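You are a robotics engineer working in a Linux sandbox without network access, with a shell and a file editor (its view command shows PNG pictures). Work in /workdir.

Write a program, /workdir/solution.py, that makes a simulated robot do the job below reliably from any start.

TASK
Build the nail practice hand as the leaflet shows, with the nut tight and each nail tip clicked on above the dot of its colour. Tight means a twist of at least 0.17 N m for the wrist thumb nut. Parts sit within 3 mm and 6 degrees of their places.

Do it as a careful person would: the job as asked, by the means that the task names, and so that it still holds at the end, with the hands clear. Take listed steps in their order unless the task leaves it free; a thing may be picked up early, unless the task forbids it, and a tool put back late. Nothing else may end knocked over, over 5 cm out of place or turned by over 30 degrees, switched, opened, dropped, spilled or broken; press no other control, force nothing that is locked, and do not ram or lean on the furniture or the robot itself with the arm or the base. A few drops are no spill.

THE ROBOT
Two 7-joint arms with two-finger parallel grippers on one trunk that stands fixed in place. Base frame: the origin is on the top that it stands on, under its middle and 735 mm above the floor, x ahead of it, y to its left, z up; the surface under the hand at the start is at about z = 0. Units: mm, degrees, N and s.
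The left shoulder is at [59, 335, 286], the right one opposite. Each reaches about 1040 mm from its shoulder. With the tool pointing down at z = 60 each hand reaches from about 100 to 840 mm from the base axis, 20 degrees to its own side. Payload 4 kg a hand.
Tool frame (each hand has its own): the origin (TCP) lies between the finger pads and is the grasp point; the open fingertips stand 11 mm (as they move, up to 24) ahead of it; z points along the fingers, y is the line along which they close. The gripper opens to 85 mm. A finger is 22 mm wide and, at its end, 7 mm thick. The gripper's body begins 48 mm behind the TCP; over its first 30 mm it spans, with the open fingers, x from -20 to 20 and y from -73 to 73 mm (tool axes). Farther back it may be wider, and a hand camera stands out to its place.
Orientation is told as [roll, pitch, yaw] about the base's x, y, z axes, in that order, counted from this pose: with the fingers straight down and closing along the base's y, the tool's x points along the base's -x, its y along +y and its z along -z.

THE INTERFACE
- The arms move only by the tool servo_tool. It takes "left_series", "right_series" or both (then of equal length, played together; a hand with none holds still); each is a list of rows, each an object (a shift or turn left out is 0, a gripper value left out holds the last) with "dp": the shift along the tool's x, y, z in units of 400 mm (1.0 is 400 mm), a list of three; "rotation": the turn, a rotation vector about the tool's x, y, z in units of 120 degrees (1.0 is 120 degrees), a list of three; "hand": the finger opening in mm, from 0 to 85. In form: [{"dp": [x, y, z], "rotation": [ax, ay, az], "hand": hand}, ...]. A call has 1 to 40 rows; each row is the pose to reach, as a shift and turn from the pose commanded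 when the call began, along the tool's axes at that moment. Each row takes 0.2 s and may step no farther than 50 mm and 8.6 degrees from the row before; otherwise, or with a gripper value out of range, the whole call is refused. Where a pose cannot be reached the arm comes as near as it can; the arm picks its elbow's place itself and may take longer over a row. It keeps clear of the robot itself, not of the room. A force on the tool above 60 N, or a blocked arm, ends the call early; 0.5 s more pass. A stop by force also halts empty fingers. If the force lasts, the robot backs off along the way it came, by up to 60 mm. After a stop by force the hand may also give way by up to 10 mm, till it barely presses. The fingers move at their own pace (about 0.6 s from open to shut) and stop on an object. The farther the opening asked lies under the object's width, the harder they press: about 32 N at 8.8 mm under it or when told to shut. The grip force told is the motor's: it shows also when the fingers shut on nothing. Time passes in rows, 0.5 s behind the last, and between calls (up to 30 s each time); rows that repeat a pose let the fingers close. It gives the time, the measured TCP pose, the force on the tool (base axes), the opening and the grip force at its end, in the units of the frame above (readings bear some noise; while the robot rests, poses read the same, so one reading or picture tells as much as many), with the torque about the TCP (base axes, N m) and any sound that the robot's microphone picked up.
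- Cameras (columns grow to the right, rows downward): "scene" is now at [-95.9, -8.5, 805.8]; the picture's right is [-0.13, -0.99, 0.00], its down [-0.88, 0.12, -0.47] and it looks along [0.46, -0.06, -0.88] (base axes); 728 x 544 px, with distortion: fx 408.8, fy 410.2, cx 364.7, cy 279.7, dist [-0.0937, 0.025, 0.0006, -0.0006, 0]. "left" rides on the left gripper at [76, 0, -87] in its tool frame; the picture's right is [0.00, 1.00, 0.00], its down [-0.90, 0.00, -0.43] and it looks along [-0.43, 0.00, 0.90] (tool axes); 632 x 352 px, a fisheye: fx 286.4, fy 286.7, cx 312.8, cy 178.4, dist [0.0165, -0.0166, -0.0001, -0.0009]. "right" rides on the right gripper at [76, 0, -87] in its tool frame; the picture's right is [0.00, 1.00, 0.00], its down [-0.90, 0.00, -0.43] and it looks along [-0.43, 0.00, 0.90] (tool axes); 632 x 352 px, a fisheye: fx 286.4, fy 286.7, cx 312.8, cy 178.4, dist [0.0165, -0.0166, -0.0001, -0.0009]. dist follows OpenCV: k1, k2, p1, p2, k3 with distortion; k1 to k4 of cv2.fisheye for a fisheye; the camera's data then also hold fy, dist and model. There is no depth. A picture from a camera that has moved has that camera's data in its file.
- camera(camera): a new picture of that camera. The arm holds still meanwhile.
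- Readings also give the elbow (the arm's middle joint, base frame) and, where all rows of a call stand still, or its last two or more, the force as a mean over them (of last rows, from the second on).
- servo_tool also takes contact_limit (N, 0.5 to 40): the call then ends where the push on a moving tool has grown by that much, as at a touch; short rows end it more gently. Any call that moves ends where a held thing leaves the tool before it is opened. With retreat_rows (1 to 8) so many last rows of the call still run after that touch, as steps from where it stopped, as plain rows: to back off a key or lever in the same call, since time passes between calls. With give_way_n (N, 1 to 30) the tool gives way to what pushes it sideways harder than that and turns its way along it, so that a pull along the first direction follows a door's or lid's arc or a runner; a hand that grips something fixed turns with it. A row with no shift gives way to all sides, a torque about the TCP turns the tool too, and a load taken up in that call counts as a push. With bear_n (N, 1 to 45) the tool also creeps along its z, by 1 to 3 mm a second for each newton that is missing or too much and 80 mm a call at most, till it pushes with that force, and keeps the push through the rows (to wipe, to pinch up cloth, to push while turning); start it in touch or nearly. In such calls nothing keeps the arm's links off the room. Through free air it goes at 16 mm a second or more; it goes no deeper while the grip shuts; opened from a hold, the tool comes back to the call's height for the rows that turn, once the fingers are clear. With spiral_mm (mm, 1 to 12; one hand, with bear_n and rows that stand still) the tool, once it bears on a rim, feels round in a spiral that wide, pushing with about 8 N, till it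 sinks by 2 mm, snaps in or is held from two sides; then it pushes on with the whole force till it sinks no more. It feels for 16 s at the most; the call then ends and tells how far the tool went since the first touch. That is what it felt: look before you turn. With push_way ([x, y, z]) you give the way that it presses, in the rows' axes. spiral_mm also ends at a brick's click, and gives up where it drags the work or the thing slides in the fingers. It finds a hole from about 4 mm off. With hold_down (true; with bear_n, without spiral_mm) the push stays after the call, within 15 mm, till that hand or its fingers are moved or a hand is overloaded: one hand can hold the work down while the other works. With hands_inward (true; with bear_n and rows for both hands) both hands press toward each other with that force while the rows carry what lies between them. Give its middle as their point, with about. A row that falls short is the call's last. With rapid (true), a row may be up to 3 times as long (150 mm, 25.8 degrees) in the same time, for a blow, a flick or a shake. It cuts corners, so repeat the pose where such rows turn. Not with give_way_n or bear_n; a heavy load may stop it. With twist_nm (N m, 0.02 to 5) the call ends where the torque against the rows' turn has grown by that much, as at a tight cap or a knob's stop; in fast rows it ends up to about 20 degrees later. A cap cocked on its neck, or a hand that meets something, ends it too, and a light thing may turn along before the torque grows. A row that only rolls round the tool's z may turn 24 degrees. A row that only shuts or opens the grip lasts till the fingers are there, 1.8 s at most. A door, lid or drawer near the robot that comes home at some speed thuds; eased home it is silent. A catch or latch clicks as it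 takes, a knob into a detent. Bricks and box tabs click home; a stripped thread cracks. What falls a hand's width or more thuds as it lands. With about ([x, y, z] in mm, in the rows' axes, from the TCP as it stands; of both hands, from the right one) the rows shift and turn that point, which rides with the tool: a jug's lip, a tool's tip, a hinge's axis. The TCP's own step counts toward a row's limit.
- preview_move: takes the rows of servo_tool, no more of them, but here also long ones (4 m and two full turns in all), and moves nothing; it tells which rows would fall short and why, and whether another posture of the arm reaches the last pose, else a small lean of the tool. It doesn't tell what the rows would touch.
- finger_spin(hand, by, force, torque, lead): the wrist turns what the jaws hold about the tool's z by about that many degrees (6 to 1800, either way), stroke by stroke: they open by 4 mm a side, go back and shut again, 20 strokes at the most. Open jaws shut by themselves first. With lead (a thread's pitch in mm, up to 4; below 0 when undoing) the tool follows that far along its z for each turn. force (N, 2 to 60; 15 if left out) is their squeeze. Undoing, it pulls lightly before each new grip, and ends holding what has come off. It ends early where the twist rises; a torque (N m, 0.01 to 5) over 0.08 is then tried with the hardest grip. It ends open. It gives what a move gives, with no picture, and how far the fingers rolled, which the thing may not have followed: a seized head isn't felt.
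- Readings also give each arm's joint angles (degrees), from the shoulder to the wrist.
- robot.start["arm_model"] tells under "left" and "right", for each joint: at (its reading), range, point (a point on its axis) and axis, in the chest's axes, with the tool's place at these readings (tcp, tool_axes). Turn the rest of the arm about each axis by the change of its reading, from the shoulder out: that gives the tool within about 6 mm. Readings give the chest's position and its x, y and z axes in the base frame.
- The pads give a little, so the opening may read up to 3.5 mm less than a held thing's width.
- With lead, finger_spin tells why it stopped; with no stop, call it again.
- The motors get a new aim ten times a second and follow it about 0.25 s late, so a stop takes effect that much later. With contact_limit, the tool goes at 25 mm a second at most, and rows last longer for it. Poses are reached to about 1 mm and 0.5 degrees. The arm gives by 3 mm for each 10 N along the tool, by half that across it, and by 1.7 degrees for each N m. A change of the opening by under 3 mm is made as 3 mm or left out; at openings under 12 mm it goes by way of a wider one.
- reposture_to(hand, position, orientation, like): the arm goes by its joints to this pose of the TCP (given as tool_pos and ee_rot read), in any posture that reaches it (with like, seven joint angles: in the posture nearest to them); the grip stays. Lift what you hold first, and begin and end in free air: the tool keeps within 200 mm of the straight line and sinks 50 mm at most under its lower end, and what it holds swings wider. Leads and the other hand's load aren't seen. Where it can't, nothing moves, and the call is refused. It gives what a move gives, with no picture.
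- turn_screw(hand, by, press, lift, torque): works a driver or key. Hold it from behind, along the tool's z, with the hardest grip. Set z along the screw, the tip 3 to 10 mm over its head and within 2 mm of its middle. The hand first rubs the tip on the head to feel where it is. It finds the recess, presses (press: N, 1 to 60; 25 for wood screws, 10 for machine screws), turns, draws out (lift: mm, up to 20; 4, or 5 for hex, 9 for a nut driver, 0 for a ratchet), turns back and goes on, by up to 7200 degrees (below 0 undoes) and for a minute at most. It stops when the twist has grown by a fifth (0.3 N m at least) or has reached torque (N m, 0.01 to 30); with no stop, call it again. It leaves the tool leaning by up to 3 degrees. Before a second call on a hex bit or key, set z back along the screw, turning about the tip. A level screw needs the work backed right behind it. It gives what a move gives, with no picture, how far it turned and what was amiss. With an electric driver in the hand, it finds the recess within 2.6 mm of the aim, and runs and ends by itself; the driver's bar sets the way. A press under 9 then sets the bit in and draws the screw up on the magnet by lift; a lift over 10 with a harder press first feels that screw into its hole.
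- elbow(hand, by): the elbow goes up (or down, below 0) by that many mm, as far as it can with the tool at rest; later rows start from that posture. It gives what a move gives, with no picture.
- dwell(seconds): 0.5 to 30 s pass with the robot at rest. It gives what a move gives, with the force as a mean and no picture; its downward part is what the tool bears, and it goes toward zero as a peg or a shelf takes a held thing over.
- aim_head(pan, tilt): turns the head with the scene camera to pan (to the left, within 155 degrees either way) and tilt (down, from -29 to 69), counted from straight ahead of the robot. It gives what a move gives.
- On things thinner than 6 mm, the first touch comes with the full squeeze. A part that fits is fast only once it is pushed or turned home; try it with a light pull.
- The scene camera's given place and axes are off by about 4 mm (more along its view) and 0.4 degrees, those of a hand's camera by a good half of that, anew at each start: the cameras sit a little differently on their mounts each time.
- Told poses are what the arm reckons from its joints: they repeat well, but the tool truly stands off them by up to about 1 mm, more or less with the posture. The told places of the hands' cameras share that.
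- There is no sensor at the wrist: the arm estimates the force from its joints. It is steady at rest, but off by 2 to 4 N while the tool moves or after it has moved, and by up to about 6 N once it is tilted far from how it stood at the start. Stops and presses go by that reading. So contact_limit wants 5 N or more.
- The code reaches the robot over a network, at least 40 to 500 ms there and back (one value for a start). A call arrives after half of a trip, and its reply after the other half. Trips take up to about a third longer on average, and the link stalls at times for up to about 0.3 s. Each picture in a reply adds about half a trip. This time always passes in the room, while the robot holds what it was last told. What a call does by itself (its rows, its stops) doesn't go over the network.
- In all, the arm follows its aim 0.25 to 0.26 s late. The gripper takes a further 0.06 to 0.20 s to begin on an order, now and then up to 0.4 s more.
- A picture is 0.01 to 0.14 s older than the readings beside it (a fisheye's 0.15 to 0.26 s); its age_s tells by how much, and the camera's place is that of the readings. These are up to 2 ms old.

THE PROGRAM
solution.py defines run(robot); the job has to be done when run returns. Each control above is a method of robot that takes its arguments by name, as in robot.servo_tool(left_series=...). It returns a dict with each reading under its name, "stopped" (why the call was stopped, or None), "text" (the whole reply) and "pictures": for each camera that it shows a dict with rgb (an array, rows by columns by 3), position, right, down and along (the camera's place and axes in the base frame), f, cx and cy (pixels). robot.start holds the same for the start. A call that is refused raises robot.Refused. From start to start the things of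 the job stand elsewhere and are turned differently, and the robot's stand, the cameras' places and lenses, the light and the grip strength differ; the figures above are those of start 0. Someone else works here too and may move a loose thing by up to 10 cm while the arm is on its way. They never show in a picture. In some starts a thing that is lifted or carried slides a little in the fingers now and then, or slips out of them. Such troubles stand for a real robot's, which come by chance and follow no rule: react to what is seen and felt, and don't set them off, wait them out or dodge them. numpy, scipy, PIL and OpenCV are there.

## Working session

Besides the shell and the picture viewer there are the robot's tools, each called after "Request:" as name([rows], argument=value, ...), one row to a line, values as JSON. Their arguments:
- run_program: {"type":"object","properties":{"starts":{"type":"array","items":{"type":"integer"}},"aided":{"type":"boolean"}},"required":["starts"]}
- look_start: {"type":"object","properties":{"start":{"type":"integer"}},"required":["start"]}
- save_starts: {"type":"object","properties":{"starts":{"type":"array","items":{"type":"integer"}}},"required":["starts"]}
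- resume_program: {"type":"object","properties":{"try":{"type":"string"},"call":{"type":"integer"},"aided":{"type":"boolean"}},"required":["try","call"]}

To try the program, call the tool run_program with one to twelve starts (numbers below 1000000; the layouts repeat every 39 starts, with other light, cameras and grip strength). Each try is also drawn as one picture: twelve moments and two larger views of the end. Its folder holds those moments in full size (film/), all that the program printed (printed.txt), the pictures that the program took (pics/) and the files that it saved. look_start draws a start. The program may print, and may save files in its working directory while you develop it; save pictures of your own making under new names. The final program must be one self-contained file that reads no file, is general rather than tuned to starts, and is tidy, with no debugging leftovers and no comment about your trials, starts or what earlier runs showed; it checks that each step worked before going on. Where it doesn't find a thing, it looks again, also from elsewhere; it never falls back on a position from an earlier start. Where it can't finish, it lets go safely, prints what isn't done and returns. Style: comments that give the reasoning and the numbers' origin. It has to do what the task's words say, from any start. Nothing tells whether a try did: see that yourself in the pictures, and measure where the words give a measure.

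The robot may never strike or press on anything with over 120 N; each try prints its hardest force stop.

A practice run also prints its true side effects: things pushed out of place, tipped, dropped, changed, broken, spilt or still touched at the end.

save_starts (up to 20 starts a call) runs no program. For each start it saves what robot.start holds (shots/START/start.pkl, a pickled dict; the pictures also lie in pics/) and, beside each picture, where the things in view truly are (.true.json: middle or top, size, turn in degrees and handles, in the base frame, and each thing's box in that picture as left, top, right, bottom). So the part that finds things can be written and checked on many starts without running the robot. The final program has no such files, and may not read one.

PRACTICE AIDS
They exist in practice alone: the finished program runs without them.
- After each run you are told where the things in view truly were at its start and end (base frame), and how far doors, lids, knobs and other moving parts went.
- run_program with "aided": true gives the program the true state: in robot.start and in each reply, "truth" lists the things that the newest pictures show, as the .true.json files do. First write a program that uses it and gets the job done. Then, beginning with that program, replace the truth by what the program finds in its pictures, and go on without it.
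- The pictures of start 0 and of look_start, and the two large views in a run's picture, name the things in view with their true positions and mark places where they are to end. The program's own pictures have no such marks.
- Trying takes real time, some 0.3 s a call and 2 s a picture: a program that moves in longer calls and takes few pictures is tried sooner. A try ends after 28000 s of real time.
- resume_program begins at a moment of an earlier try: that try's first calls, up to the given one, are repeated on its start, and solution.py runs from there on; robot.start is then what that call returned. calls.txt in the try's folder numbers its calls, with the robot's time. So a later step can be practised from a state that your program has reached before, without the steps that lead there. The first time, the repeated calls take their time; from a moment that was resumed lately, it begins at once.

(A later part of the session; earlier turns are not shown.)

```bash
cd /workdir && cat src/40_arm.py src/50_cell.py
```

```text
# --------------------------------------------------------------------------
# The arms: reach, clearance and moves
# --------------------------------------------------------------------------
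SIDES = {"left": 1, "right": -1}
SHOULDER = np.array([60.0, 330.0, 285.7])  # the left one; these lengths are those of arm_model
UPPER_ARM, FOREARM, WRIST_TO_TCP = 420.8, 314.3, 309.5
JOINT_RANGE = np.array([175, 126, 175, 145, 175, 117, 175])
# Shoulder to wrist: the elbow's stops allow 243 to 735 mm; the rest is room for corrections.
NEAREST, FARTHEST = 256.0, 724.0
SWIVELS = np.arange(-45.0, 61.0, 7.5)  # of the elbow round the shoulder-wrist line, outward from on top
CAMERA_ON_TOOL = np.array([76.0, 0.0, -87.0])
JAW_WIDTH, JAW_THICK, WIDE_OPEN = 22.0, 7.0, 85.0
SIDE_LIMIT = 790.0  # no part of an arm goes farther sideways: a wall may stand at the table's end
FURNITURE_TOP = 330.0  # a counter beside the table, with what stands on it


def fingertip_reach(opening):
    """How far the fingertips stand ahead of the TCP (measured by touching the table)."""
    return np.interp(opening, [0, 15, 25, 40, 60, 74, 85], [24.0, 24.0, 23.6, 22.3, 18.5, 14.6, 10.6])


def jaw_points(opening):
    """Points all over the lower parts of both jaws."""
    tip = fingertip_reach(opening)
    return np.array([(x, side * (opening / 2 + depth * (JAW_THICK + 0.15 * up + 0.8 * max(up - 39, 0))), tip - up)
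                     for x in np.linspace(-JAW_WIDTH / 2, JAW_WIDTH / 2, 7) for side in (1, -1)
                     for depth in (0, 0.5, 1) for up in (0, 4, 9, 15, 22, 30, 39, 48, 57)])


def gripper_balls(opening):
    """Balls (x, y, z, radius) that cover the gripper behind its pads, its cameras and the wrist."""
    y = opening / 2 + 10
    return np.array([(0, y, -15, 17), (0, -y, -15, 17), (0, 50, -58, 25), (0, -50, -58, 25),
                     (0, 46, -90, 24), (0, -46, -90, 24), (0, 0, -100, 42), (-38, 0, -140, 26),
                     (82, 0, -105, 27), (65, 25, -155, 35), (65, -25, -155, 35),
                     (0, 0, -170, 50), (0, 0, -235, 50), (0, 0, -300, 52)], float)


def shoulder_of(side):
    return SHOULDER * (1, SIDES[side], 1)


def wrist_of(tool):
    return tool.p - WRIST_TO_TCP * tool.R[:, 2]


def best_posture(side, tool):
    """(discomfort, joint angles, elbow) of the easiest posture for a tool pose, or None.

    The links' small sideways offsets are left out, which is good to a degree or two.
    """
    sign, shoulder, wrist = SIDES[side], shoulder_of(side), wrist_of(tool)
    span = np.linalg.norm(wrist - shoulder)
    if not NEAREST <= span <= FARTHEST:
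        return None
    axis = (wrist - shoulder) / span
    along = (UPPER_ARM ** 2 - FOREARM ** 2 + span ** 2) / (2 * span)
    # An upper arm that passes the vertical leaves the shoulder's joints half a turn round.
    outward = np.degrees(np.arccos(axis[2]) - np.arccos(along / UPPER_ARM))
    if outward < 4:
        return None
    top = UP - axis[2] * axis
    top /= np.linalg.norm(top) + 1e-9
    swivel = np.radians(SWIVELS)[:, None]
    elbows = shoulder + along * axis + np.sqrt(UPPER_ARM ** 2 - along ** 2) * (
        np.cos(swivel) * top + np.sin(swivel) * sign * np.cross(top, axis))
    # Each pair of joints points the next link; the later links are then told in that link's axes.
    links = np.stack([elbows - shoulder, wrist - elbows, np.tile(tool.R[:, 2], (len(elbows), 1)),
                      np.tile(-tool.R[:, 0], (len(elbows), 1))])
    joints = []
    for k in range(3):
        x, y, z = links[..., 0], links[..., 1], links[..., 2]
        swing, bend = np.arctan2(y[k], x[k]), np.arctan2(np.hypot(x[k], y[k]), z[k])
        if k == 2:  # a nearly straight wrist bends the other way rather than swing half round
            other_way = (np.abs(swing) > np.pi / 2) & (bend < np.radians(45))
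            swing, bend = np.where(other_way, swing - np.sign(swing) * np.pi, swing), np.where(other_way, -bend, bend)
        x, y = np.cos(swing) * x + np.sin(swing) * y, np.cos(swing) * y - np.sin(swing) * x
        links = np.stack([np.cos(bend) * x - np.sin(bend) * z, y, np.cos(bend) * z + np.sin(bend) * x], -1)
        joints += [swing * (sign if k else -sign), bend]
    joints.append(sign * np.arctan2(links[3, :, 1], links[3, :, 0]))
    joints = np.degrees(joints).T
    room = JOINT_RANGE - np.abs(joints)
    cost = (np.abs(SWIVELS - 12) / 15 + np.maximum(25 - room[:, [0, 2, 4, 6]], 0).sum(1) / 5
            + np.maximum(10 - room[:, 5], 0) / 2 + np.maximum(15 - np.abs(joints[:, 5]), 0) / 8)
    cost[room[:, [0, 1, 2, 4, 5, 6]].min(1) < 4] = np.inf
    k = np.argmin(cost)
    if np.isinf(cost[k]):
        return None
    return cost[k] + (max(span - 690, 0) + max(290 - span, 0)) / 10 + max(14 - outward, 0) / 4, joints[k], elbows[k]


class Arm:
    """One arm.

    Rows count from the commanded pose, which is never told, and each move ends some 0.25 mm off it
    at random. So `aim` keeps a reckoning of it that leans on the readings only bit by bit.
    """

    def __init__(self, cell, side):
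        self.cell, self.robot, self.side = cell, cell.robot, side
        self.aim = self.pose
        self.mount = np.zeros(6)  # the hand camera's true place and turn against the told ones
        self.calibrated, self.held, self.grip = False, None, 0.0

    def reading(self, name):
        return np.array(self.cell.readings[f"{self.side}_{name}"], float)

    @property
    def pose(self):
        turn = Rotation.from_euler("xyz", self.reading("ee_rot"), degrees=True).as_matrix()
        return Pose(self.reading("tool_pos"), turn @ FINGERS_DOWN)

    @property
    def force(self):
        return self.reading("contact_force")

    @property
    def opening(self):
        return float(self.reading("opening"))

    def bulk(self, tool, elbow, opening):
        """Balls (x, y, z, radius) that cover the hand and then the arm's two long links."""
        hand, wrist, shoulder = gripper_balls(opening), wrist_of(tool), shoulder_of(self.side)
        links = [wrist + (elbow - wrist) * k / 4 for k in (1, 2, 3, 4)]
        links += [elbow + (shoulder - elbow) * k / 5 for k in (1, 2, 3)]
        return np.c_[np.vstack([tool.out(hand[:, :3]), links]), np.r_[hand[:, 3], [52.0] * len(links)]]

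    def discomfort(self, tool, opening=WIDE_OPEN, margin=8.0, beside=None):
        """How awkward a pose is; infinite where it is out of reach, or too near a thing or the balls `beside`."""
        posture = best_posture(self.side, tool)
        if posture is None:
            return np.inf
        balls, shoulder = self.bulk(tool, posture[2], opening), shoulder_of(self.side)
        hand = balls[:-7]
        gap = min((self.cell.distance_to_obstacles(balls[:, :3], self.side) - balls[:, 3]).min(),
                  (post_distance(hand[:, :3], shoulder[:2], 52.0, shoulder[2] + 50) - hand[:, 3]).min())
        if beside is not None:
            gap = min(gap, (cdist(balls[:, :3], beside[:, :3]) - balls[:, 3:] - beside[:, 3]).min())
        return np.inf if gap < margin else posture[0] + max(30 - gap, 0) / 10

    def rows(self, poses, opening=None):
        steps = [self.aim.inverse() * pose for pose in poses]
        return [{"dp": list(step.p / 400.0), **({} if opening is None else {"hand": float(opening)}),
                 "rotation": list(Rotation.from_matrix(step.R).as_rotvec(degrees=True) / 120.0)} for step in steps]

    def follow(self, poses, opening=None, pressing=False, **options):
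        """Go through the poses, one row each. Gives the reason for a stop, or None."""
        stopped = self.cell.call("servo_tool", **{f"{self.side}_series": self.rows(poses, opening)}, **options)["stopped"]
        off = poses[-1].step_to(self.pose)
        if stopped or "bear_n" in options or "give_way_n" in options:
            self.aim = self.pose
        elif pressing:  # the arm gives way, so the reading says nothing of the aim
            self.aim = poses[-1]
        else:
            fell_short = np.linalg.norm(off[:3]) > 2.5 or np.linalg.norm(off[3:]) > 1.5
            self.aim = poses[-1].nudged(off if fell_short else 0.35 * off)
        return stopped

    def line(self, goal, step=40.0, rest=0, **options):
        """A straight move in rows of at most `step` mm and 7 degrees, then `rest` rows of standing still."""
        return self.follow(between(self.aim, goal, step, most=40 - rest) + [goal] * rest, **options)

    def command(self, name, **arguments):
        """Any other control that moves this arm."""
        reply = self.cell.call(name, hand=self.side, **arguments)
        self.aim = self.pose
        return reply

    def set_jaws(self, opening):
        if abs(self.opening - opening) > 1.5:
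            self.follow([self.aim] * 3, opening=opening, pressing=True)

    def check_grip(self):
        if self.opening < self.grip - 3:
            raise Trouble(f"the {self.held.kind} has slipped out of the jaws")

    def hanging(self, tool, opening):
        """How far the jaws, or what they hold, reach under the TCP."""
        lowest = tool.out(jaw_points(opening))[:, 2].min()
        if self.held:
            lowest = min(lowest, (tool * self.held.pose).out(points_of(self.held.kind))[:, 2].min())
        return tool.p[2] - lowest

    def route(self, goal, opening):
        """Rows to the goal that lead up, across and down again, as low as is safe; None if there are none."""
        start, posture = self.aim, best_posture(self.side, goal)
        if posture is None:
            return None
        shoulder = shoulder_of(self.side)
        (heading0, lean0), (heading1, lean1) = heading_and_lean(start), heading_and_lean(goal)
        wrist0, wrist1 = wrist_of(start) - shoulder, wrist_of(goal) - shoulder
        swing = wrap(bearing(wrist1) - bearing(wrist0))
        # The last joint can't turn right round, so it decides which way the hand turns.
        turn = swing - SIDES[self.side] * (posture[1][6] - self.reading("joint angles")[6])
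        turn += wrap(heading1 - heading0 - turn)
        count = int(max(np.linalg.norm(goal.p - start.p) / 30, abs(turn) / 6.5 + abs(lean1 - lean0) / 6.5)) + 1
        radii = np.linalg.norm(wrist0[:2]), np.linalg.norm(wrist1[:2])
        hanging = max(self.hanging(tool, width) for tool in (start, goal) for width in (opening, self.opening))
        other = self.cell.other_than(self)
        beside = other.bulk(other.pose, other.reading("elbow"), other.opening)
        for lift, arc, bulge in itertools.product((0, 20, 40, 60, 90, 130, 190, 260), (False, True), (0, 60, -60, 150)):
            if bulge and not arc:
                continue
            floor = min(start.p[2], goal.p[2]) + lift
            z0, z1 = max(start.p[2], floor), max(goal.p[2], floor)
            across = []
            for s in np.linspace(0, 1, count + 1):
                pose = tool_pose(start.p + s * (goal.p - start.p), heading0 + s * turn, lean0 + s * (lean1 - lean0))
                if arc:  # the wrist circles round the shoulder, which keeps it within reach
                    radius = radii[0] + s * (radii[1] - radii[0]) + bulge * np.sin(np.pi * s)
                    pose.p = shoulder + radius * toward(bearing(wrist0) + s * swing) + WRIST_TO_TCP * pose.R[:, 2]
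                pose.p[2] = z0 + s * (z1 - z0)
                across.append(pose)
            if self.cell.passes_over(across, hanging) and all(
                    np.isfinite(self.discomfort(pose, opening, 5.0, beside)) for pose in across[1:]):
                corners = [start] + across + [goal]
                return [row for a, b in zip(corners, corners[1:]) if np.abs(a.step_to(b)).max() > 0.01
                        for row in between(a, b, 40.0, 8.0)]
        return None

    def travel(self, goal, opening=None):
        """Go anywhere."""
        rows = self.route(goal, self.opening if opening is None else opening)
        if rows is not None:
            for k in range(0, len(rows), 20):
                stopped = self.follow(rows[k:k + 20], opening=opening)
                if stopped:
                    raise Trouble(f"the {self.side} arm was stopped on its way: {stopped}")
                if np.linalg.norm(self.pose.p - rows[k:k + 20][-1].p) > 8:
                    break
        way = self.pose.step_to(goal)
        cramped = (JOINT_RANGE - np.abs(self.reading("joint angles")))[[0, 2, 4, 5, 6]].min() < 4
        if cramped or np.linalg.norm(way[:3]) > 8 or np.linalg.norm(way[3:]) > 3:
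            self.swing_to(goal)
            if opening is not None:
                self.set_jaws(opening)
        elif np.linalg.norm(way[:3]) > 2 or np.linalg.norm(way[3:]) > 1:
            self.line(goal)
        self.raise_elbow()

    def raise_elbow(self):
        """The elbow drifts round the shoulder-wrist line as the hand turns; bring it back on top."""
        shoulder = shoulder_of(self.side)
        axis = wrist_of(self.pose) - shoulder
        axis /= np.linalg.norm(axis)
        out = self.reading("elbow") - shoulder
        out -= (out @ axis) * axis
        highest = np.linalg.norm(out) * np.hypot(axis[0], axis[1])
        if out[2] < np.cos(np.radians(50)) * highest:
            goal = self.aim
            print("elbow", self.side, self.reading("joint angles"))  # DEV
            self.command("elbow", by=0.95 * highest - out[2])
            print("  ->", self.reading("joint angles"))  # DEV
            self.line(goal)

    def swing_to(self, goal):
        """Change the posture by the joints, high enough that the tool's dip of 50 mm meets nothing."""
        print("swing", self.side, self.pose.p, goal.p, self.reading("joint angles"))  # DEV
        self.line(self.pose.raised(max(170 - self.pose.p[2], 0)))
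        above = goal.raised(max(170 - goal.p[2], 0))
        posture = best_posture(self.side, above) or best_posture(self.side, goal)
        angles = Rotation.from_matrix(goal.R @ FINGERS_DOWN).as_euler("xyz", degrees=True)
        like = {} if posture is None else {"like": list(posture[1])}
        self.command("reposture_to", position=list(above.p), orientation=list(angles), **like)
        self.line(goal)
        if np.linalg.norm(self.pose.p - goal.p) > 8:
            raise Trouble(f"the {self.side} arm can't get to {goal.p.round()}")

    def park(self):
        """Stand high, out to its own side: clear of the other arm and of the head's view."""
        outward = 30.0 * SIDES[self.side]
        place = shoulder_of(self.side) + 450 * toward(outward)
        goal = tool_pose((place[0], place[1], 430.0), outward - 90.0 * SIDES[self.side])
        if np.linalg.norm(self.pose.p - goal.p) > 20:
            self.travel(goal)


# --------------------------------------------------------------------------
# What is known about the table
# --------------------------------------------------------------------------
def outside(pose, size, points):
    """How far points lie outside a slab, seen from above."""
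    return box_distance(pose.into(points)[..., :2], -np.array(size) / 2, np.array(size) / 2)


class Cell:
    def __init__(self, robot):
        self.robot, self.readings = robot, robot.start
        self.arms = [Arm(self, side) for side in SIDES]
        self.leaflet = self.rest = self.bounds = None
        self.trays, self.loose, self.built = [], [], []

    def call(self, name, **arguments):
        self.readings = getattr(self.robot, name)(**arguments)
        return self.readings

    def other_than(self, arm):
        return self.arms[arm is self.arms[0]]

    def things(self, but=None):
        """(pose, solids) of all that lies on the table."""
        things = [(tray.pose, SHAPES["rim"]) for tray in self.trays]
        things += [(part.pose, SHAPES[part.kind]) for part in self.loose if part is not but]
        things += [(self.rest * part.pose, SHAPES[part.kind]) for part in self.built if part is not but]
        return things if but == "rest" else things + [(self.rest, SHAPES["rest"])]

    def ground(self, point):
        if outside(self.rest, REST_SIZE, point) < 0:
            return REST_TOP
        return TRAY_FLOOR if any(outside(tray.pose, TRAY_SIZE, point) < 0 for tray in self.trays) else 0.0

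    def mark_bounds(self):
        """Furniture stands round the table. The room near the kit and the shoulders is known to be free."""
        slabs = [self.rest] + [tray.pose for tray in self.trays]
        corners = [pose.out(prism(oblong(0, 0, *TRAY_SIZE)[::5], 0, 0)) for pose in slabs]
        spots = [circle(*p, 220, 8) for p in np.vstack(corners + [part.pose.p for part in self.loose])]
        spots += [circle(*shoulder_of(side), 90, 8) for side in SIDES]
        self.bounds = ConvexHull(np.vstack(spots)[:, :2]).equations

    def distance_to_obstacles(self, points, side):
        """For the arm's bulk: table, walls, the head's mast, the other arm's post, leaflet and furniture."""
        distances = [points[:, 2] + 8, SIDE_LIMIT - np.abs(points[:, 1]), post_distance(points, (0, 0), 53, 62),
                     box_distance(points, (-60, -28, 60), (79, 28, 114)),
                     box_distance(points, (-150, -25, 100), (15, 25, 900)),
                     post_distance(points, shoulder_of(side)[:2] * (1, -1), 75, 760)]
        if self.leaflet is not None:
            distances.append(SHAPES["leaflet"][0].distance(self.leaflet.into(points)))
        if self.bounds is not None:
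            beyond = (points[:, :2] @ self.bounds[:, :2].T + self.bounds[:, 2]).max(1)
            distances.append(np.maximum(-beyond, points[:, 2] - FURNITURE_TOP))
        return np.min(distances, 0)

    def passes_over(self, poses, hanging):
        """Whether jaws and load, which reach `hanging` mm under the TCP, clear the parts and the rest's stud."""
        places = np.array([pose.p for pose in poses])
        tops = STUD_TOP if self.rest is None else np.where(
            outside(self.rest, REST_SIZE, places) < 90, STUD_TOP, TRAY_FLOOR + PEG_TOP)
        return np.all(places[:, 2] - hanging > tops + 5)

    def gap(self, points, but=None):
        """The least distance of the points from anything on the table, up to 10 mm."""
        least = 10.0
        for pose, solids in self.things(but):
            local = pose.into(points)
            low, high = local.min(0) - least, local.max(0) + least
            for solid in solids:
                if solid.planes is not None and (solid.low < high).all() and (solid.high > low).all():
                    least = min(least, solid.distance(local).min())
        return least

    def photo(self, arm):
        data = self.robot.camera(camera=arm.side)["pictures"][arm.side]
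        blinds = [(each.pose, jaw_solids(each.opening)) for each in self.arms] + [(self.leaflet, SHAPES["leaflet"])]
        return Picture(data, arm.mount, blinds + ([(arm.pose * arm.held.pose, SHAPES[arm.held.kind])] if arm.held else []))

    def two_views(self, arm, hover, points, opening=None):
        """Pictures from straight above the points and then from `hover`: together they also tell heights."""
        heading, middle = toward(heading_and_lean(hover)[0]), points.mean(0)
        over = middle + heading * max(((points - middle) @ heading).max() - 18, 0)  # the picture ends soon on that side
        pictures = []
        for share, lift in itertools.product((1.0, 0.5), (0, 35)):
            above = hover.shifted(share * (over - hover.out(CAMERA_ON_TOOL)) * (1, 1, 0)).raised(lift)
            hanging = arm.hanging(above, opening or arm.opening)
            if self.passes_over([above], hanging) and np.isfinite(arm.discomfort(above, opening or arm.opening)):
                self.go(arm, above, opening)
                pictures.append(self.photo(arm))
                break
        self.go(arm, hover, opening)
        return pictures + [self.photo(arm)]

    def measure(self, pictures, kind, guess, spread, reach=4.0, but=None, **options):
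        """Fit a shape, leaving out of the pictures what other things hide."""
        near = [(pose, solids) for pose, solids in self.things(but) if np.linalg.norm(pose.p - guess.p) < 260]
        return fit([picture.behind(near) for picture in pictures], SHAPES[kind], guess, spread, reach, **options)

    def go(self, arm, tool, opening=None):
        """Travel, with the other arm out of the way, and come to rest."""
        self.other_than(arm).park()
        arm.travel(tool, opening)
        arm.line(tool, rest=1)

    def viewpoint(self, arm, point, distance, headings):
        """(cost, tool pose) that shows the point from as straight above as the arm manages."""
        best = np.inf, None
        for heading, slant, off_tool in itertools.product(headings, (0, 15, -15, 30, 45, 55), (12, 25)):
            # The line of sight slants out from the vertical, and lies `off_tool` degrees off the tool's z.
            tool = tool_pose((0, 0, 0), heading, slant + off_tool)
            sight = np.sin(np.radians(slant)) * toward(heading) - np.cos(np.radians(slant)) * UP
            tool = tool.shifted(point - distance * sight - tool.out(CAMERA_ON_TOOL))
            cost = abs(slant) / 5 + abs(wrap(heading - heading_and_lean(arm.aim)[0])) / 120
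            if tool.p[2] > 65 and cost < best[0]:
                best = min(best, (cost + arm.discomfort(tool), tool), key=lambda pair: pair[0])
        return best

    def calibrate(self, arm):
        """Find how the hand camera sits: the rest has to come out at one place from all round."""
        outward, views = bearing(self.rest.p - shoulder_of(arm.side)), []
        for turn in (-110, -40, 40, 110):
            tool = self.viewpoint(arm, self.rest.out((0, -25, REST_TOP)), 215, outward + turn + np.array([0, -15, 15]))[1]
            if tool is not None:
                self.go(arm, tool, WIDE_OPEN)
                views.append(self.check_rest([self.photo(arm)], slack=25))
        sets = [found.edges[0] for found in views if np.linalg.norm(found.pose.p - self.rest.p) < 12]
        if len(sets) < 2:
            raise Trouble(f"too few views of the rest to calibrate the {arm.side} camera")
        solids = SHAPES["rest"]
        weights = np.concatenate([edges.weights * [0.3 if k == 0 else 1 for k in edges.pieces] for edges in sets])
        level = flat(*self.rest.p[:2], 0, self.rest.yaw)

        def misses(x):  # the mounts are off by about 2 mm and 0.2 degrees; each posture by 0.4 mm
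            posture, found = x[9:].reshape(-1, 3), []
            for edges, shift in zip(sets, posture):
                edges.picture.remount(x[:6])
                found.append(edges.misses(level.nudged(np.r_[x[6:8], 0, 0, 0, x[8]]).shifted(shift)))
            return np.r_[np.concatenate(found) * np.sqrt(weights) / 0.5, x[:3] / 2, x[3:6] / 0.2, x[9:] / 0.4]

        x = least_squares(misses, np.zeros(9 + 3 * len(sets)), loss="soft_l1", diff_step=None, x_scale=0.1).x
        arm.mount, arm.calibrated = x[:6], True
        self.rest = level.nudged(np.r_[x[6:8], 0, 0, 0, x[8]])
        print("mount", arm.side, x.round(2))  # DEV

    def check_rest(self, pictures, slack=6.0):
        """Measure the rest, and look for it anew if it isn't where it was."""
        found = self.measure(pictures, "rest", self.rest, level_spread(slack, height=2.0), reach=slack / 3 + 4, but="rest")
        if found.match < 0.55:
            guess = find_rest(pictures[0].behind(self.things("rest")), self.rest.p, 560.0).pose
            found = self.measure(pictures, "rest", guess, level_spread(6, height=2.0), reach=6, but="rest")
            if found.match < 0.55:
                raise Trouble("the rest is not to be seen where it was")
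        self.rest = flat(*found.pose.p[:2], 0, found.pose.yaw)
        return found
```

```bash
cd /workdir && cat src/60_grips.py src/65_plan.py src/70_skills.py
```

```text
# --------------------------------------------------------------------------
# Ways to hold the parts: pinched, pressed from above to slide them, or clamped between both hands
# --------------------------------------------------------------------------
@dataclass
class Hold:
    arm: Arm
    tool: Pose  # in the part's frame
    width: float  # between the jaws
    cost: float
    mounts: bool = True  # else it is good only for setting the part down elsewhere


@dataclass
class Pinch:
    spot: tuple  # between the jaws, in the part's frame
    across: float  # direction in which the jaws close
    width: float
    low: float  # the jaws touch from this height over the part's underside ...
    high: float  # ... up to this one
    lean: float  # the most that the tool may lean
    cost: float = 0.0

    def tool(self, heading, lean):
        """The tool in the part's frame, with the touching piece of the pads centred on the spot."""
        tool = tool_pose((0, 0, 0), self.across + heading, lean)
        pad = tool.out([(x, 0, fingertip_reach(self.width) - z) for x in range(-11, 12, 2) for z in range(0, 30, 2)])
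        rise = self.low - pad[:, 2].min()
        middle = pad[pad[:, 2] + rise <= self.high].mean(0)
        return tool.shifted((self.spot[0] - middle[0], self.spot[1] - middle[1], rise))


def waist_of(kind):
    """Where a finger is highest and has room for the jaws: between the palm and the cradle."""
    return 0.0, ring_of(kind)[1] - 0.45 * FINGER_SIZES[kind][0]


# The higher pinches clear a tray's rim. The back has none: it is wider than the jaws open,
# and they squeeze it out where it tapers.
PINCHES = {
    "palm": [Pinch((-10.4, -16.0), 0, 75.5, LEDGE + 2, BLOCK_TOP, 30)],  # the block, in front of the thumb's peg
    "back": [],
    "nut": [Pinch((0, 0), across, 24.5, low, 14.0, 60, low - 3) for across in range(0, 180, 30) for low in (3.0, 6.5)],
    **{kind: [Pinch(waist_of(kind), 0, width, 3.0, 13.0, 40), Pinch(waist_of(kind), 0, width, 6.5, 13.0, 20, 4)]
       for kind, (_, width) in FINGER_SIZES.items()},
    **{kind: [Pinch((0, 1.0), 0, 14.3, 1.3, 5.5, 20)] for kind in TIPS},
}
# Spot on the top, opening of the jaws (wide apart they also turn the part), most lean.
PRESSES = {
    "palm": ((-10, 12, BLOCK_TOP), 40.0, 60), "back": ((0, -3, BACK_TOP), 60.0, 60), "nut": ((0, 0, 14.0), 0.0, 60),
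    **{kind: ((*waist_of(kind), 16.0), 0.0, 20) for kind in FINGER_SIZES},
    **{kind: ((0, 0, 8.0), 0.0, 10) for kind in TIPS},
}
# Direction, and offset from the middle, of the lines along which the back has opposite sides within 10 degrees.
CLAMP_LINES = [(0, 0), (170, 0), (160, 0), (110, -3), (100, 0), (90, 3), (80, 6), (70, 8), (60, 12)]
CLAMP_OPENING = 24.0
LEANS = (0, 10, -10, 20, -20, 30, -30, 40, 50, 58)


def pinches(cell, kind):
    """The nut is spun about the tool's own axis, so only an upright hold mounts it."""
    return [Hold(arm, pinch.tool(heading, lean), pinch.width, pinch.cost + abs(lean) / 5, kind != "nut" or lean == 0)
            for pinch in PINCHES[kind] for heading in (90, -90) for lean in LEANS if abs(lean) <= pinch.lean
            for arm in cell.arms]


def presses(cell, kind):
    spot, opening, most = PRESSES[kind]
    holds = []
    for heading, lean in itertools.product(range(0, 360, 15), [lean for lean in LEANS if abs(lean) <= most]):
        tool = tool_pose((0, 0, 0), heading, lean)
        jaws = tool.out(jaw_points(opening))
        touch = jaws[jaws[:, 2] < jaws[:, 2].min() + 0.1].mean(0)
        holds += [Hold(arm, tool.shifted(spot - touch), opening, abs(lean) / 5) for arm in cell.arms]
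    return holds


def clamps(arm, direction, offset):
    """Holds on one edge of the back: both jaws of a hand touch it with their sides, like a V block."""
    sides, out = ConvexHull(HAND_OUTLINE).equations, toward(direction)
    ahead = sides[sides[:, :2] @ out[:2] > 1e-6]
    starts = np.array([(0, -3, 0) + (offset + way * CLAMP_OPENING / 2) * toward(direction + 90) for way in (-1, 1)])
    ends = np.array([p - out * np.max((ahead[:, :2] @ p[:2] + ahead[:, 2]) / (ahead[:, :2] @ out[:2])) for p in starts])
    normal, holds = bearing(ends[1] - ends[0]) - 90, []
    for lean, roll, camera_in in itertools.product((0, 10, 15, 20), (0, 5, -5, 8, -8, 12, -12), (True, False)):
        tool = tool_pose((0, 0, 0), normal + 180, lean) if camera_in else tool_pose((0, 0, 0), normal, -lean)
        tool = tool.nudged(np.r_[0, 0, 0, roll * toward(normal)])
        jaws = tool.out(jaw_points(CLAMP_OPENING))
        corners = jaws[::9]  # the fingertips
        inner = corners[corners @ toward(normal) < (corners @ toward(normal)).min() + 0.1]
        rise = 1.3 - jaws[:, 2].min()
        if inner[:, 2].max() + rise < BACK_TOP - 2:  # leaning lifts the touching corners toward the back's top
            shift = (ends.mean(0) - inner.mean(0)) * (1, 1, 0) + rise * UP
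            holds.append(Hold(arm, tool.shifted(shift), CLAMP_OPENING, lean / 10 + abs(roll) / 4, camera_in))
    return holds


def jaw_gap(cell, part, tool, width, play):
    """Between other things and the jaws, from `play` wider than their hold to closed on it."""
    return cell.gap(tool.out(np.vstack([jaw_points(min(width + play, WIDE_OPEN)), jaw_points(width)])), but=part)


def usable(cell, part, pose, holds, play=6.0, margin=1.0):
    """The holds that an arm can take or leave with the part at this pose, easiest first."""
    found = []
    for hold in holds:
        tool, opening = pose * hold.tool, min(hold.width + 2 * play, WIDE_OPEN)
        cost = hold.arm.discomfort(tool, opening)
        if np.isfinite(cost):
            cost = max(cost, hold.arm.discomfort(tool.raised(45), opening))
        if np.isfinite(cost) and jaw_gap(cell, part, tool, hold.width, play) > margin:
            found.append(replace(hold, cost=hold.cost + cost))
    return sorted(found, key=lambda hold: hold.cost)


# --------------------------------------------------------------------------
# Planning: how a part gets to its seat, and where it has to lie first if it can't go straight there
# --------------------------------------------------------------------------
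CARRY_HEIGHT = STUD_TOP + 8  # of a part's underside over the rest


def footprint(kind):
    """Points round a part's outline, at a height that meets the rims and all other parts."""
    corners = points_of(kind)[:, :2]
    corners = corners[ConvexHull(corners).vertices]
    rim = np.vstack([np.linspace(a, b, int(np.linalg.norm(b - a) / 7) + 1, endpoint=False)
                     for a, b in zip(corners, np.roll(corners, -1, 0))])
    return np.c_[rim, np.full(len(rim), 4.5)]


def effort(start, goal):
    """Of moving a part about, in the units of an arm's discomfort."""
    return np.linalg.norm(goal.p - start.p) / 30 + abs(wrap(goal.yaw - start.yaw)) / 20


def cheapest(start, poses, cost_of, enough=12):
    """(cost, pose) of the best of the `enough` nearest poses that have a finite cost."""
    costs = ((effort(start, pose) + cost_of(pose), pose) for pose in sorted(poses, key=lambda p: effort(start, p)))
    found = itertools.islice((pair for pair in costs if np.isfinite(pair[0])), enough)
    return min(found, key=lambda pair: pair[0], default=(np.inf, None))


def carry_poses(start, seat):
    """Of the back, from where it lies to over its seat."""
    lifted, over = (pose.raised(CARRY_HEIGHT - pose.p[2]) for pose in (start, seat))
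    return [lifted] + between(lifted, over, 40.0)


class Errand:
    """The ways to bring one loose part to its seat (a pose in the rest's frame)."""

    def __init__(self, cell, part, seat):
        self.cell, self.part, self.seat, self.outline = cell, part, cell.rest * seat, footprint(part.kind)
        self.pinches = pinches(cell, part.kind)
        self.mounting = usable(cell, part, self.seat, [hold for hold in self.pinches if hold.mounts], margin=0.3)
        self.clamps = []
        if part.kind == "back":
            for (direction, offset), arms in itertools.product(CLAMP_LINES, (cell.arms, cell.arms[::-1])):
                ends = clamps(arms[0], direction, offset), clamps(arms[1], direction + 180, -offset)
                self.clamps.append([usable(cell, part, self.seat.raised(6), holds, play=0) for holds in ends])

    def direct(self, pose, margin):
        """(cost, holds) for taking the part from this pose straight to its seat."""
        best = np.inf, []
        for hold in usable(self.cell, self.part, pose, self.mounting, margin=margin)[:1]:
            best = hold.cost, [hold]
        pairs = []
        for ends in self.clamps:
            spans = [[np.linalg.norm(pose.out(wrist_of(hold.tool)) - shoulder_of(hold.arm.side)) for hold in holds]
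                     for holds in ends]
            if all(min(span, default=np.inf) < FARTHEST for span in spans):
                first, second = (usable(self.cell, self.part, pose, holds, 0, margin + 3)[:4] for holds in ends)
                # The hand that leads has its camera over the back.
                pairs += [(a, b) if a.mounts else (b, a) for a in first for b in second if a.mounts or b.mounts]
        for lead, mate in sorted(pairs, key=lambda pair: pair[0].cost + pair[1].cost)[:40]:
            costs = (self.both_hands(step, lead, mate) for step in [pose, self.seat] + carry_poses(pose, self.seat))
            if all(np.isfinite(cost) for cost in costs):
                return lead.cost + mate.cost, [lead, mate]
        return best

    @staticmethod
    def both_hands(pose, lead, mate):
        tool = pose * mate.tool
        if np.isinf(mate.arm.discomfort(tool, mate.width)):
            return np.inf
        beside = mate.arm.bulk(tool, best_posture(mate.arm.side, tool)[2], mate.width)
        return lead.arm.discomfort(pose * lead.tool, lead.width, beside=beside)

    def room(self, pose):
        return self.cell.gap(pose.out(self.outline), but=self.part)

    def spots(self):
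        """Poses all over the trays."""
        return [tray.pose * flat(x, y, TRAY_FLOOR, yaw) for tray in self.cell.trays
                for x in range(-90, 91, 30) for y in range(-75, 76, 30) for yaw in range(0, 360, 30)]

    def stopover(self, holds):
        """(hold, pose): where one of the holds can set the part down so that it can go straight on from there."""
        def cost_of(pose):
            found = self.room(pose) > 6 and usable(self.cell, self.part, pose, holds, play=12, margin=5)
            return found[0].cost + self.direct(pose, margin=5)[0] if found else np.inf

        pose = cheapest(self.part.pose, self.spots(), cost_of, enough=40)[1]
        return pose and (usable(self.cell, self.part, pose, holds, play=12, margin=5)[0], pose)

    def slide_goal(self):
        """The nearest pose that the part can be slid to in a straight line and be taken from."""
        cell, start, large = self.cell, self.part.pose, self.part.kind in ("palm", "back")
        least = min(self.room(start) - 0.5, 3.0)

        def cost_of(pose):
            if cell.ground(pose.p) != cell.ground(start.p) or self.room(pose) < 4:
                return np.inf
            if large:
                cost = self.direct(pose, margin=2)[0]
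            else:  # a stopover can follow
                cost = min((hold.cost for hold in usable(cell, self.part, pose, self.pinches, 10, 4)), default=np.inf)
            free = np.isfinite(cost) and all(self.room(step) > least for step in between(start, pose, 8.0, 6.0))
            return cost if free else np.inf

        shifts, turns = (range(-196, 197, 14), range(-150, 151, 15)) if large else (range(-42, 43, 6), [0])
        return cheapest(start, [start.nudged(np.array([x, y, 0, 0, 0, turn]))
                                for x in shifts for y in shifts for turn in turns], cost_of)[1]

    def stroke(self, goal):
        """(hold, poses): the press that slides the part farthest toward the goal."""
        steps = between(self.part.pose, goal, 10.0, 5.0)
        holds = usable(self.cell, self.part, self.part.pose, presses(self.cell, self.part.kind), play=0, margin=0.5)
        best = None
        for count, step in enumerate(steps, 1):
            onward = [replace(hold, cost=hold.cost + cost / len(steps)) for hold in holds
                      if np.isfinite(cost := hold.arm.discomfort(step * hold.tool, hold.width))]
            if not onward:
                break
            holds, best = onward, (min(onward, key=lambda hold: hold.cost), steps[:count])
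        return best


# --------------------------------------------------------------------------
# Handling the loose parts
# --------------------------------------------------------------------------
HOVER = 40.0  # over a hold: the pads clear the parts, and the camera still sees them large
STIFF_ALONG, STIFF_ACROSS = 3.3, 6.7  # N a millimetre, of the arm along and across the tool


def locate(cell, part, hold, opening):
    """Measure a loose part closely, and end hovering over the hold."""
    if not hold.arm.calibrated:
        cell.calibrate(hold.arm)
    pictures = cell.two_views(hold.arm, (part.pose * hold.tool).raised(HOVER), part.pose.out(points_of(part.kind)), opening)
    return remeasure(cell, part, pictures)


def remeasure(cell, part, pictures):
    ground = flat(*part.pose.p[:2], cell.ground(part.pose.p), part.pose.yaw)
    size = np.ptp(points_of(part.kind)[:, 0])
    rough = cell.measure(pictures, part.kind, ground, level_spread(6, turn=12), reach=3 + size / 12, but=part)
    found = cell.measure(pictures, part.kind, flat(*rough.pose.p[:2], ground.p[2], rough.pose.yaw),
                         level_spread(3, height=1.0), reach=3, but=part)
    print("located", part.kind, show(found.pose), f"{found.match:.2f} {found.seen:.2f} {found.scatter:.2f}", tru(part.kind, part.pose.p))  # DEV
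    if found.match < 0.5:
        raise Trouble(f"the {part.kind} is not where it was")
    part.pose = flat(*found.pose.p, found.pose.yaw)


def lower(arm, goal, limit=8.0):
    """Go down to the goal till something is met. Gives the height left to go."""
    if arm.aim.p[2] - goal.p[2] > 22:
        arm.line(goal.raised(16), contact_limit=limit + 6, step=20.0)
    if arm.pose.p[2] - goal.p[2] < 22:
        arm.line(goal, step=4.0, rest=1, contact_limit=limit)
    return arm.pose.p[2] - goal.p[2]


def withdraw(arm, height=HOVER):
    arm.line(arm.pose.raised(height), rest=1, step=15.0)


def pick(cell, part, hold):
    """Take a part in one hand, and measure how it sits there."""
    arm = hold.arm

    def widest_play():
        return next((play for play in (14, 10, 6) if jaw_gap(cell, part, part.pose * hold.tool, hold.width, play) > 1.5), 6)

    locate(cell, part, hold, min(hold.width + widest_play(), WIDE_OPEN))
    arm.set_jaws(min(hold.width + widest_play(), WIDE_OPEN))
    tool = part.pose * hold.tool
    if lower(arm, tool) > 1.5:
        raise Trouble(f"the jaws don't get down beside the {part.kind}")
    print("  at grip", tool.step_to(arm.pose), arm.force)  # DEV
    arm.follow([arm.aim] * 3, opening=max(hold.width - 15, 0), pressing=True)
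    if abs(arm.opening - hold.width) > 2.5:
        raise Trouble(f"the jaws closed to {arm.opening} mm on the {part.kind}")
    # Closing shifts and turns the part only toward the middle between the jaws.
    found = cell.measure([cell.photo(arm)], part.kind, part.pose, [0.5, 2, 0.05, 0.05, 0.05, 4], reach=3, but=part,
                         axes=turn_z(arm.pose.yaw))
    print("  gripped", arm.opening, arm.reading("gripper_force"), part.pose.step_to(found.pose), f"{found.match:.2f}")  # DEV
    cell.loose.remove(part)
    arm.held, arm.grip, part.pose = part, arm.opening, arm.pose.inverse() * found.pose
    arm.line(arm.aim.raised(HOVER), step=12.0)
    arm.check_grip()


def in_hand(cell, arm, picture):
    """Measure the held part anew. It may have slid along the pads, or swung between them."""
    part, solids = arm.held, SHAPES[arm.held.kind]
    picture, guess, axes = picture.without(solids), arm.pose * part.pose, turn_z(arm.pose.yaw)
    found = fit([picture], solids, guess, [0.4, 0.6, 0.2, 0.5, 1.0, 1.0], reach=2, axes=axes)
    slid = fit([picture], solids, guess, [5, 1, 2, 1, 8, 2], reach=8, axes=axes)
    slid = fit([picture], solids, slid.pose, [2, 1, 1, 1, 4, 1], reach=2.5, axes=axes)
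    for f in (found, slid): d = guess.step_to(f.pose); print("  in hand", d[:3] @ axes, d[3:] @ axes, f"{f.match:.2f} {f.seen:.2f} {f.scatter:.2f}", show(f.pose), tru(part.kind, guess.p))  # DEV
    if slid.match > found.match + 0.12:
        found = slid
    part.pose = arm.pose.inverse() * found.pose
    return found


def let_go(arm, play=8.0):
    """Open the jaws a little; gives the part, with its pose in the base frame."""
    part, tool = arm.held, arm.pose
    arm.follow([tool] * 3, opening=min(arm.grip + play, WIDE_OPEN), pressing=True)
    arm.held, part.pose = None, tool * part.pose
    return part


def put_down(cell, arm, pose):
    cell.go(arm, pose.raised(HOVER) * arm.held.pose.inverse())
    in_hand(cell, arm, cell.photo(arm))
    lower(arm, pose.raised(-1.5) * arm.held.pose.inverse(), limit=6.0)
    part = let_go(arm, 10.0)
    part.pose = flat(*part.pose.p[:2], pose.p[2], part.pose.yaw)
    cell.loose.append(part)
    withdraw(arm)


def press_on(arm, tool, depth=2.5):
    """Set the jaws' ends on a top and lean on it lightly. Gives how much higher than expected it was met."""
    lower(arm, tool.raised(-6), limit=5.0)
    met = arm.pose.p[2] - tool.p[2]
    arm.line(arm.aim.raised(-depth), pressing=True, rest=2)
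    return met


def slide(cell, errand, hold, steps):
    """Slide a part by pressing on it: the pads hold on it better than it does on the ground."""
    part, arm = errand.part, hold.arm
    locate(cell, part, hold, hold.width)
    start = part.pose
    free = arm.force
    met = press_on(arm, start * hold.tool)
    print("  pressed", round(met, 1), arm.force - free)  # DEV
    if abs(met) > 3.5:
        raise Trouble(f"the top of the {part.kind} is not at its height")
    pressed = start.inverse() * arm.aim
    goal = flat(*steps[-1].p[:2], start.p[2], steps[-1].yaw)
    arm.follow([pose * pressed for pose in between(start, goal, 6.0, 3.5, most=38) + [goal] * 2], pressing=True)
    print("  slid", start.step_to(goal), arm.force - free)  # DEV
    part.pose = goal
    withdraw(arm)
    remeasure(cell, part, [cell.photo(arm)])


# --------------------------------------------------------------------------
# Putting the parts on
# --------------------------------------------------------------------------
def sight_seat(cell, arm, hover, seat, base, focus):
    """Where the seat truly is; `base` is the built part that carries it, None for the rest's own pins."""
    pictures = cell.two_views(arm, hover, (cell.rest * seat).out(focus))
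    before = cell.rest
    rest = cell.check_rest(pictures)
    print("  rest", show(rest.pose), f"{rest.match:.2f} {rest.seen:.2f}", tru("practice hand rest", before.p))  # DEV
    if np.linalg.norm(cell.rest.p - before.p) > 12 or abs(wrap(cell.rest.yaw - before.yaw)) > 5:
        raise Trouble("the rest has been moved")
    if base is None:
        return rest.pose * seat, pictures[-1]
    # On their pins and in their cradles the parts have about a millimetre of play.
    found = cell.measure(pictures, base.kind, rest.pose * base.pose, level_spread(1.0, turn=1.0), reach=2.5, but=base)
    print("  base", base.kind, (rest.pose * base.pose).step_to(found.pose), f"{found.match:.2f} {found.seen:.2f}")  # DEV
    return found.pose * base.pose.inverse() * seat, pictures[-1]


def hover_over(cell, arm, seat):
    target = cell.rest * seat
    return target.raised(CARRY_HEIGHT - target.p[2]) * arm.held.pose.inverse()


def tries_round(radius):
    """Sideways offsets to try in turn when a part misses its peg."""
    return [np.zeros(3)] * 2 + [radius * ring * toward(angle + 45 * ring) for ring in (1, 2) for angle in (45, 225, 135, 315)]


def mount(cell, arm, seat, base, focus, depth):
    """Lower the held part onto pins or a peg that enter it by `depth`."""
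    for offset in tries_round(1.1):
        target, picture = sight_seat(cell, arm, hover_over(cell, arm, seat), seat, base, focus)
        arm.check_grip()
        in_hand(cell, arm, picture)
        tool = target.shifted(offset) * arm.held.pose.inverse()
        arm.line(tool.raised(depth + 4), rest=1)
        free = arm.force
        short = lower(arm, tool.raised(-2.5)) - 2.5
        print("  down", round(short, 1), tool.step_to(arm.pose), arm.force - free, arm.reading("ft_torque"))  # DEV
        if short < 1.8:
            break
        arm.line(arm.aim.raised(depth + 6))
    else:
        raise Trouble(f"the {arm.held.kind} doesn't go on")


def leave_built(cell, arm, seat):
    part = let_go(arm, 7.0)
    part.pose = seat
    cell.built.append(part)
    withdraw(arm)
    picture = cell.photo(arm)
    found = cell.measure([picture], part.kind, cell.rest * seat, level_spread(2, height=1.0, turn=3), reach=3, but=part)
    print("  left", part.kind, (cell.rest * seat).step_to(found.pose), f"{found.match:.2f} {found.seen:.2f}", tru(part.kind, found.pose.p), "wanted", show(cell.rest * seat))  # DEV
    return part


class Clamp:
    """The back between both hands. `frame` is the pose that they are told to hold it at."""

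    def __init__(self, cell, part, holds):
        self.cell, self.part, self.holds, self.frame = cell, part, holds, part.pose
        self.arms = [hold.arm for hold in holds]
        middles = [hold.tool.out((0, 0, fingertip_reach(hold.width))) * (1, 1, 0) for hold in holds]
        inward = (middles[1] - middles[0]) / np.linalg.norm(middles[1] - middles[0])
        self.inward, self.gap = [inward, -inward], 7.0

    def tools(self, frame, gap):
        return [frame * hold.tool.shifted(-gap * way) for hold, way in zip(self.holds, self.inward)]

    def move(self, frame, gap=None, step=12.0, **options):
        frames = between(self.frame, frame, step, 3.0)
        gaps = np.linspace(self.gap, self.gap if gap is None else gap, len(frames) + 1)[1:]
        rows = [self.tools(*pair) for pair in zip(frames, gaps)]
        self.frame, self.gap = frame, gaps[-1]
        for k in range(0, len(rows), 30):
            piece = rows[k:k + 30] + rows[k:k + 30][-1:] * 3
            series = {f"{arm.side}_series": arm.rows(poses) for arm, poses in zip(self.arms, zip(*piece))}
            stopped = self.cell.call("servo_tool", **series, **options)["stopped"]
            for arm, tool in zip(self.arms, piece[-1]):
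                arm.aim = arm.pose if stopped else tool
            if stopped:
                raise Trouble(f"the hands were stopped round the back: {stopped}")
        print("  clamp", show(frame), round(self.gap, 1), *[(arm.aim.step_to(arm.pose), arm.force) for arm in self.arms])  # DEV

    def squeeze(self):
        return np.mean([-(arm.force - free) @ (self.frame.R @ way) for arm, free, way in zip(self.arms, self.free, self.inward)])

    def take(self):
        (lead, mate), cell, part = self.arms, self.cell, self.part
        locate(cell, part, self.holds[0], CLAMP_OPENING)
        self.frame = part.pose.raised(HOVER)
        near, far = self.tools(self.frame, self.gap)
        lead.line(near)
        mate.travel(self.tools(self.frame.raised(25), 30.0)[1], CLAMP_OPENING)
        mate.line(far)
        self.move(part.pose.raised(14))
        self.move(part.pose, step=4.0, contact_limit=10)
        self.free = [arm.force for arm in self.arms]
        self.move(self.frame, gap=0.0)
        for _ in range(4):
            missing = 20.0 - self.squeeze()
            print("  squeeze", round(self.squeeze(), 1))  # DEV
            if missing < 4:
                break
            self.move(self.frame, gap=self.gap - max(missing / STIFF_ACROSS, 1.2))
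        found = cell.measure([cell.photo(lead)], "back", part.pose, level_spread(2, height=0.05, turn=3), reach=4, but=part)
        print("  clamped", part.pose.step_to(found.pose), f"{found.match:.2f} {found.seen:.2f}")  # DEV
        cell.loose.remove(part)
        lead.held, part.pose = part, lead.pose.inverse() * found.pose

    def sight(self):
        """The back's true pose now."""
        lead = self.arms[0]
        picture = self.cell.photo(lead)
        found = fit([picture.without(SHAPES["back"])], SHAPES["back"], lead.pose * self.part.pose, [1, 1, 1, 1, 1, 1], reach=4)
        print("  back", (lead.pose * self.part.pose).step_to(found.pose), f"{found.match:.2f} {found.seen:.2f} squeeze {self.squeeze():.0f}", show(found.pose), tru("back", found.pose.p))  # DEV
        return found, picture


def mount_back(cell, part, holds, seat):
    lead, clamp = holds[0].arm, Clamp(cell, part, holds)
    if not lead.calibrated:
        cell.calibrate(lead)
    hover = carry_poses(part.pose, cell.rest * seat)[-1] * holds[0].tool
    target = sight_seat(cell, lead, hover, seat, None, np.c_[PIN_HOLES, (0, 0)])[0]
    clamp.take()
    path = carry_poses(clamp.frame, target)
    clamp.move(path[0])
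    clamp.sight()
    clamp.move(path[-1])
    for height in (CARRY_HEIGHT - 4, STUD_TOP - 7, GUIDE_TOP - 5):
        found, picture = clamp.sight()
        clamp.move(target.raised(height - target.p[2]) * found.pose.inverse() * clamp.frame, step=3.0)
    clamp.sight()
    clamp.move(clamp.frame, gap=7.0)
    lead.held, part.pose = None, seat
    cell.built.append(part)
    clamp.move(clamp.frame.raised(60))
    cell.photo(lead); print("  left", tru("back", target.p), show(target))  # DEV
```

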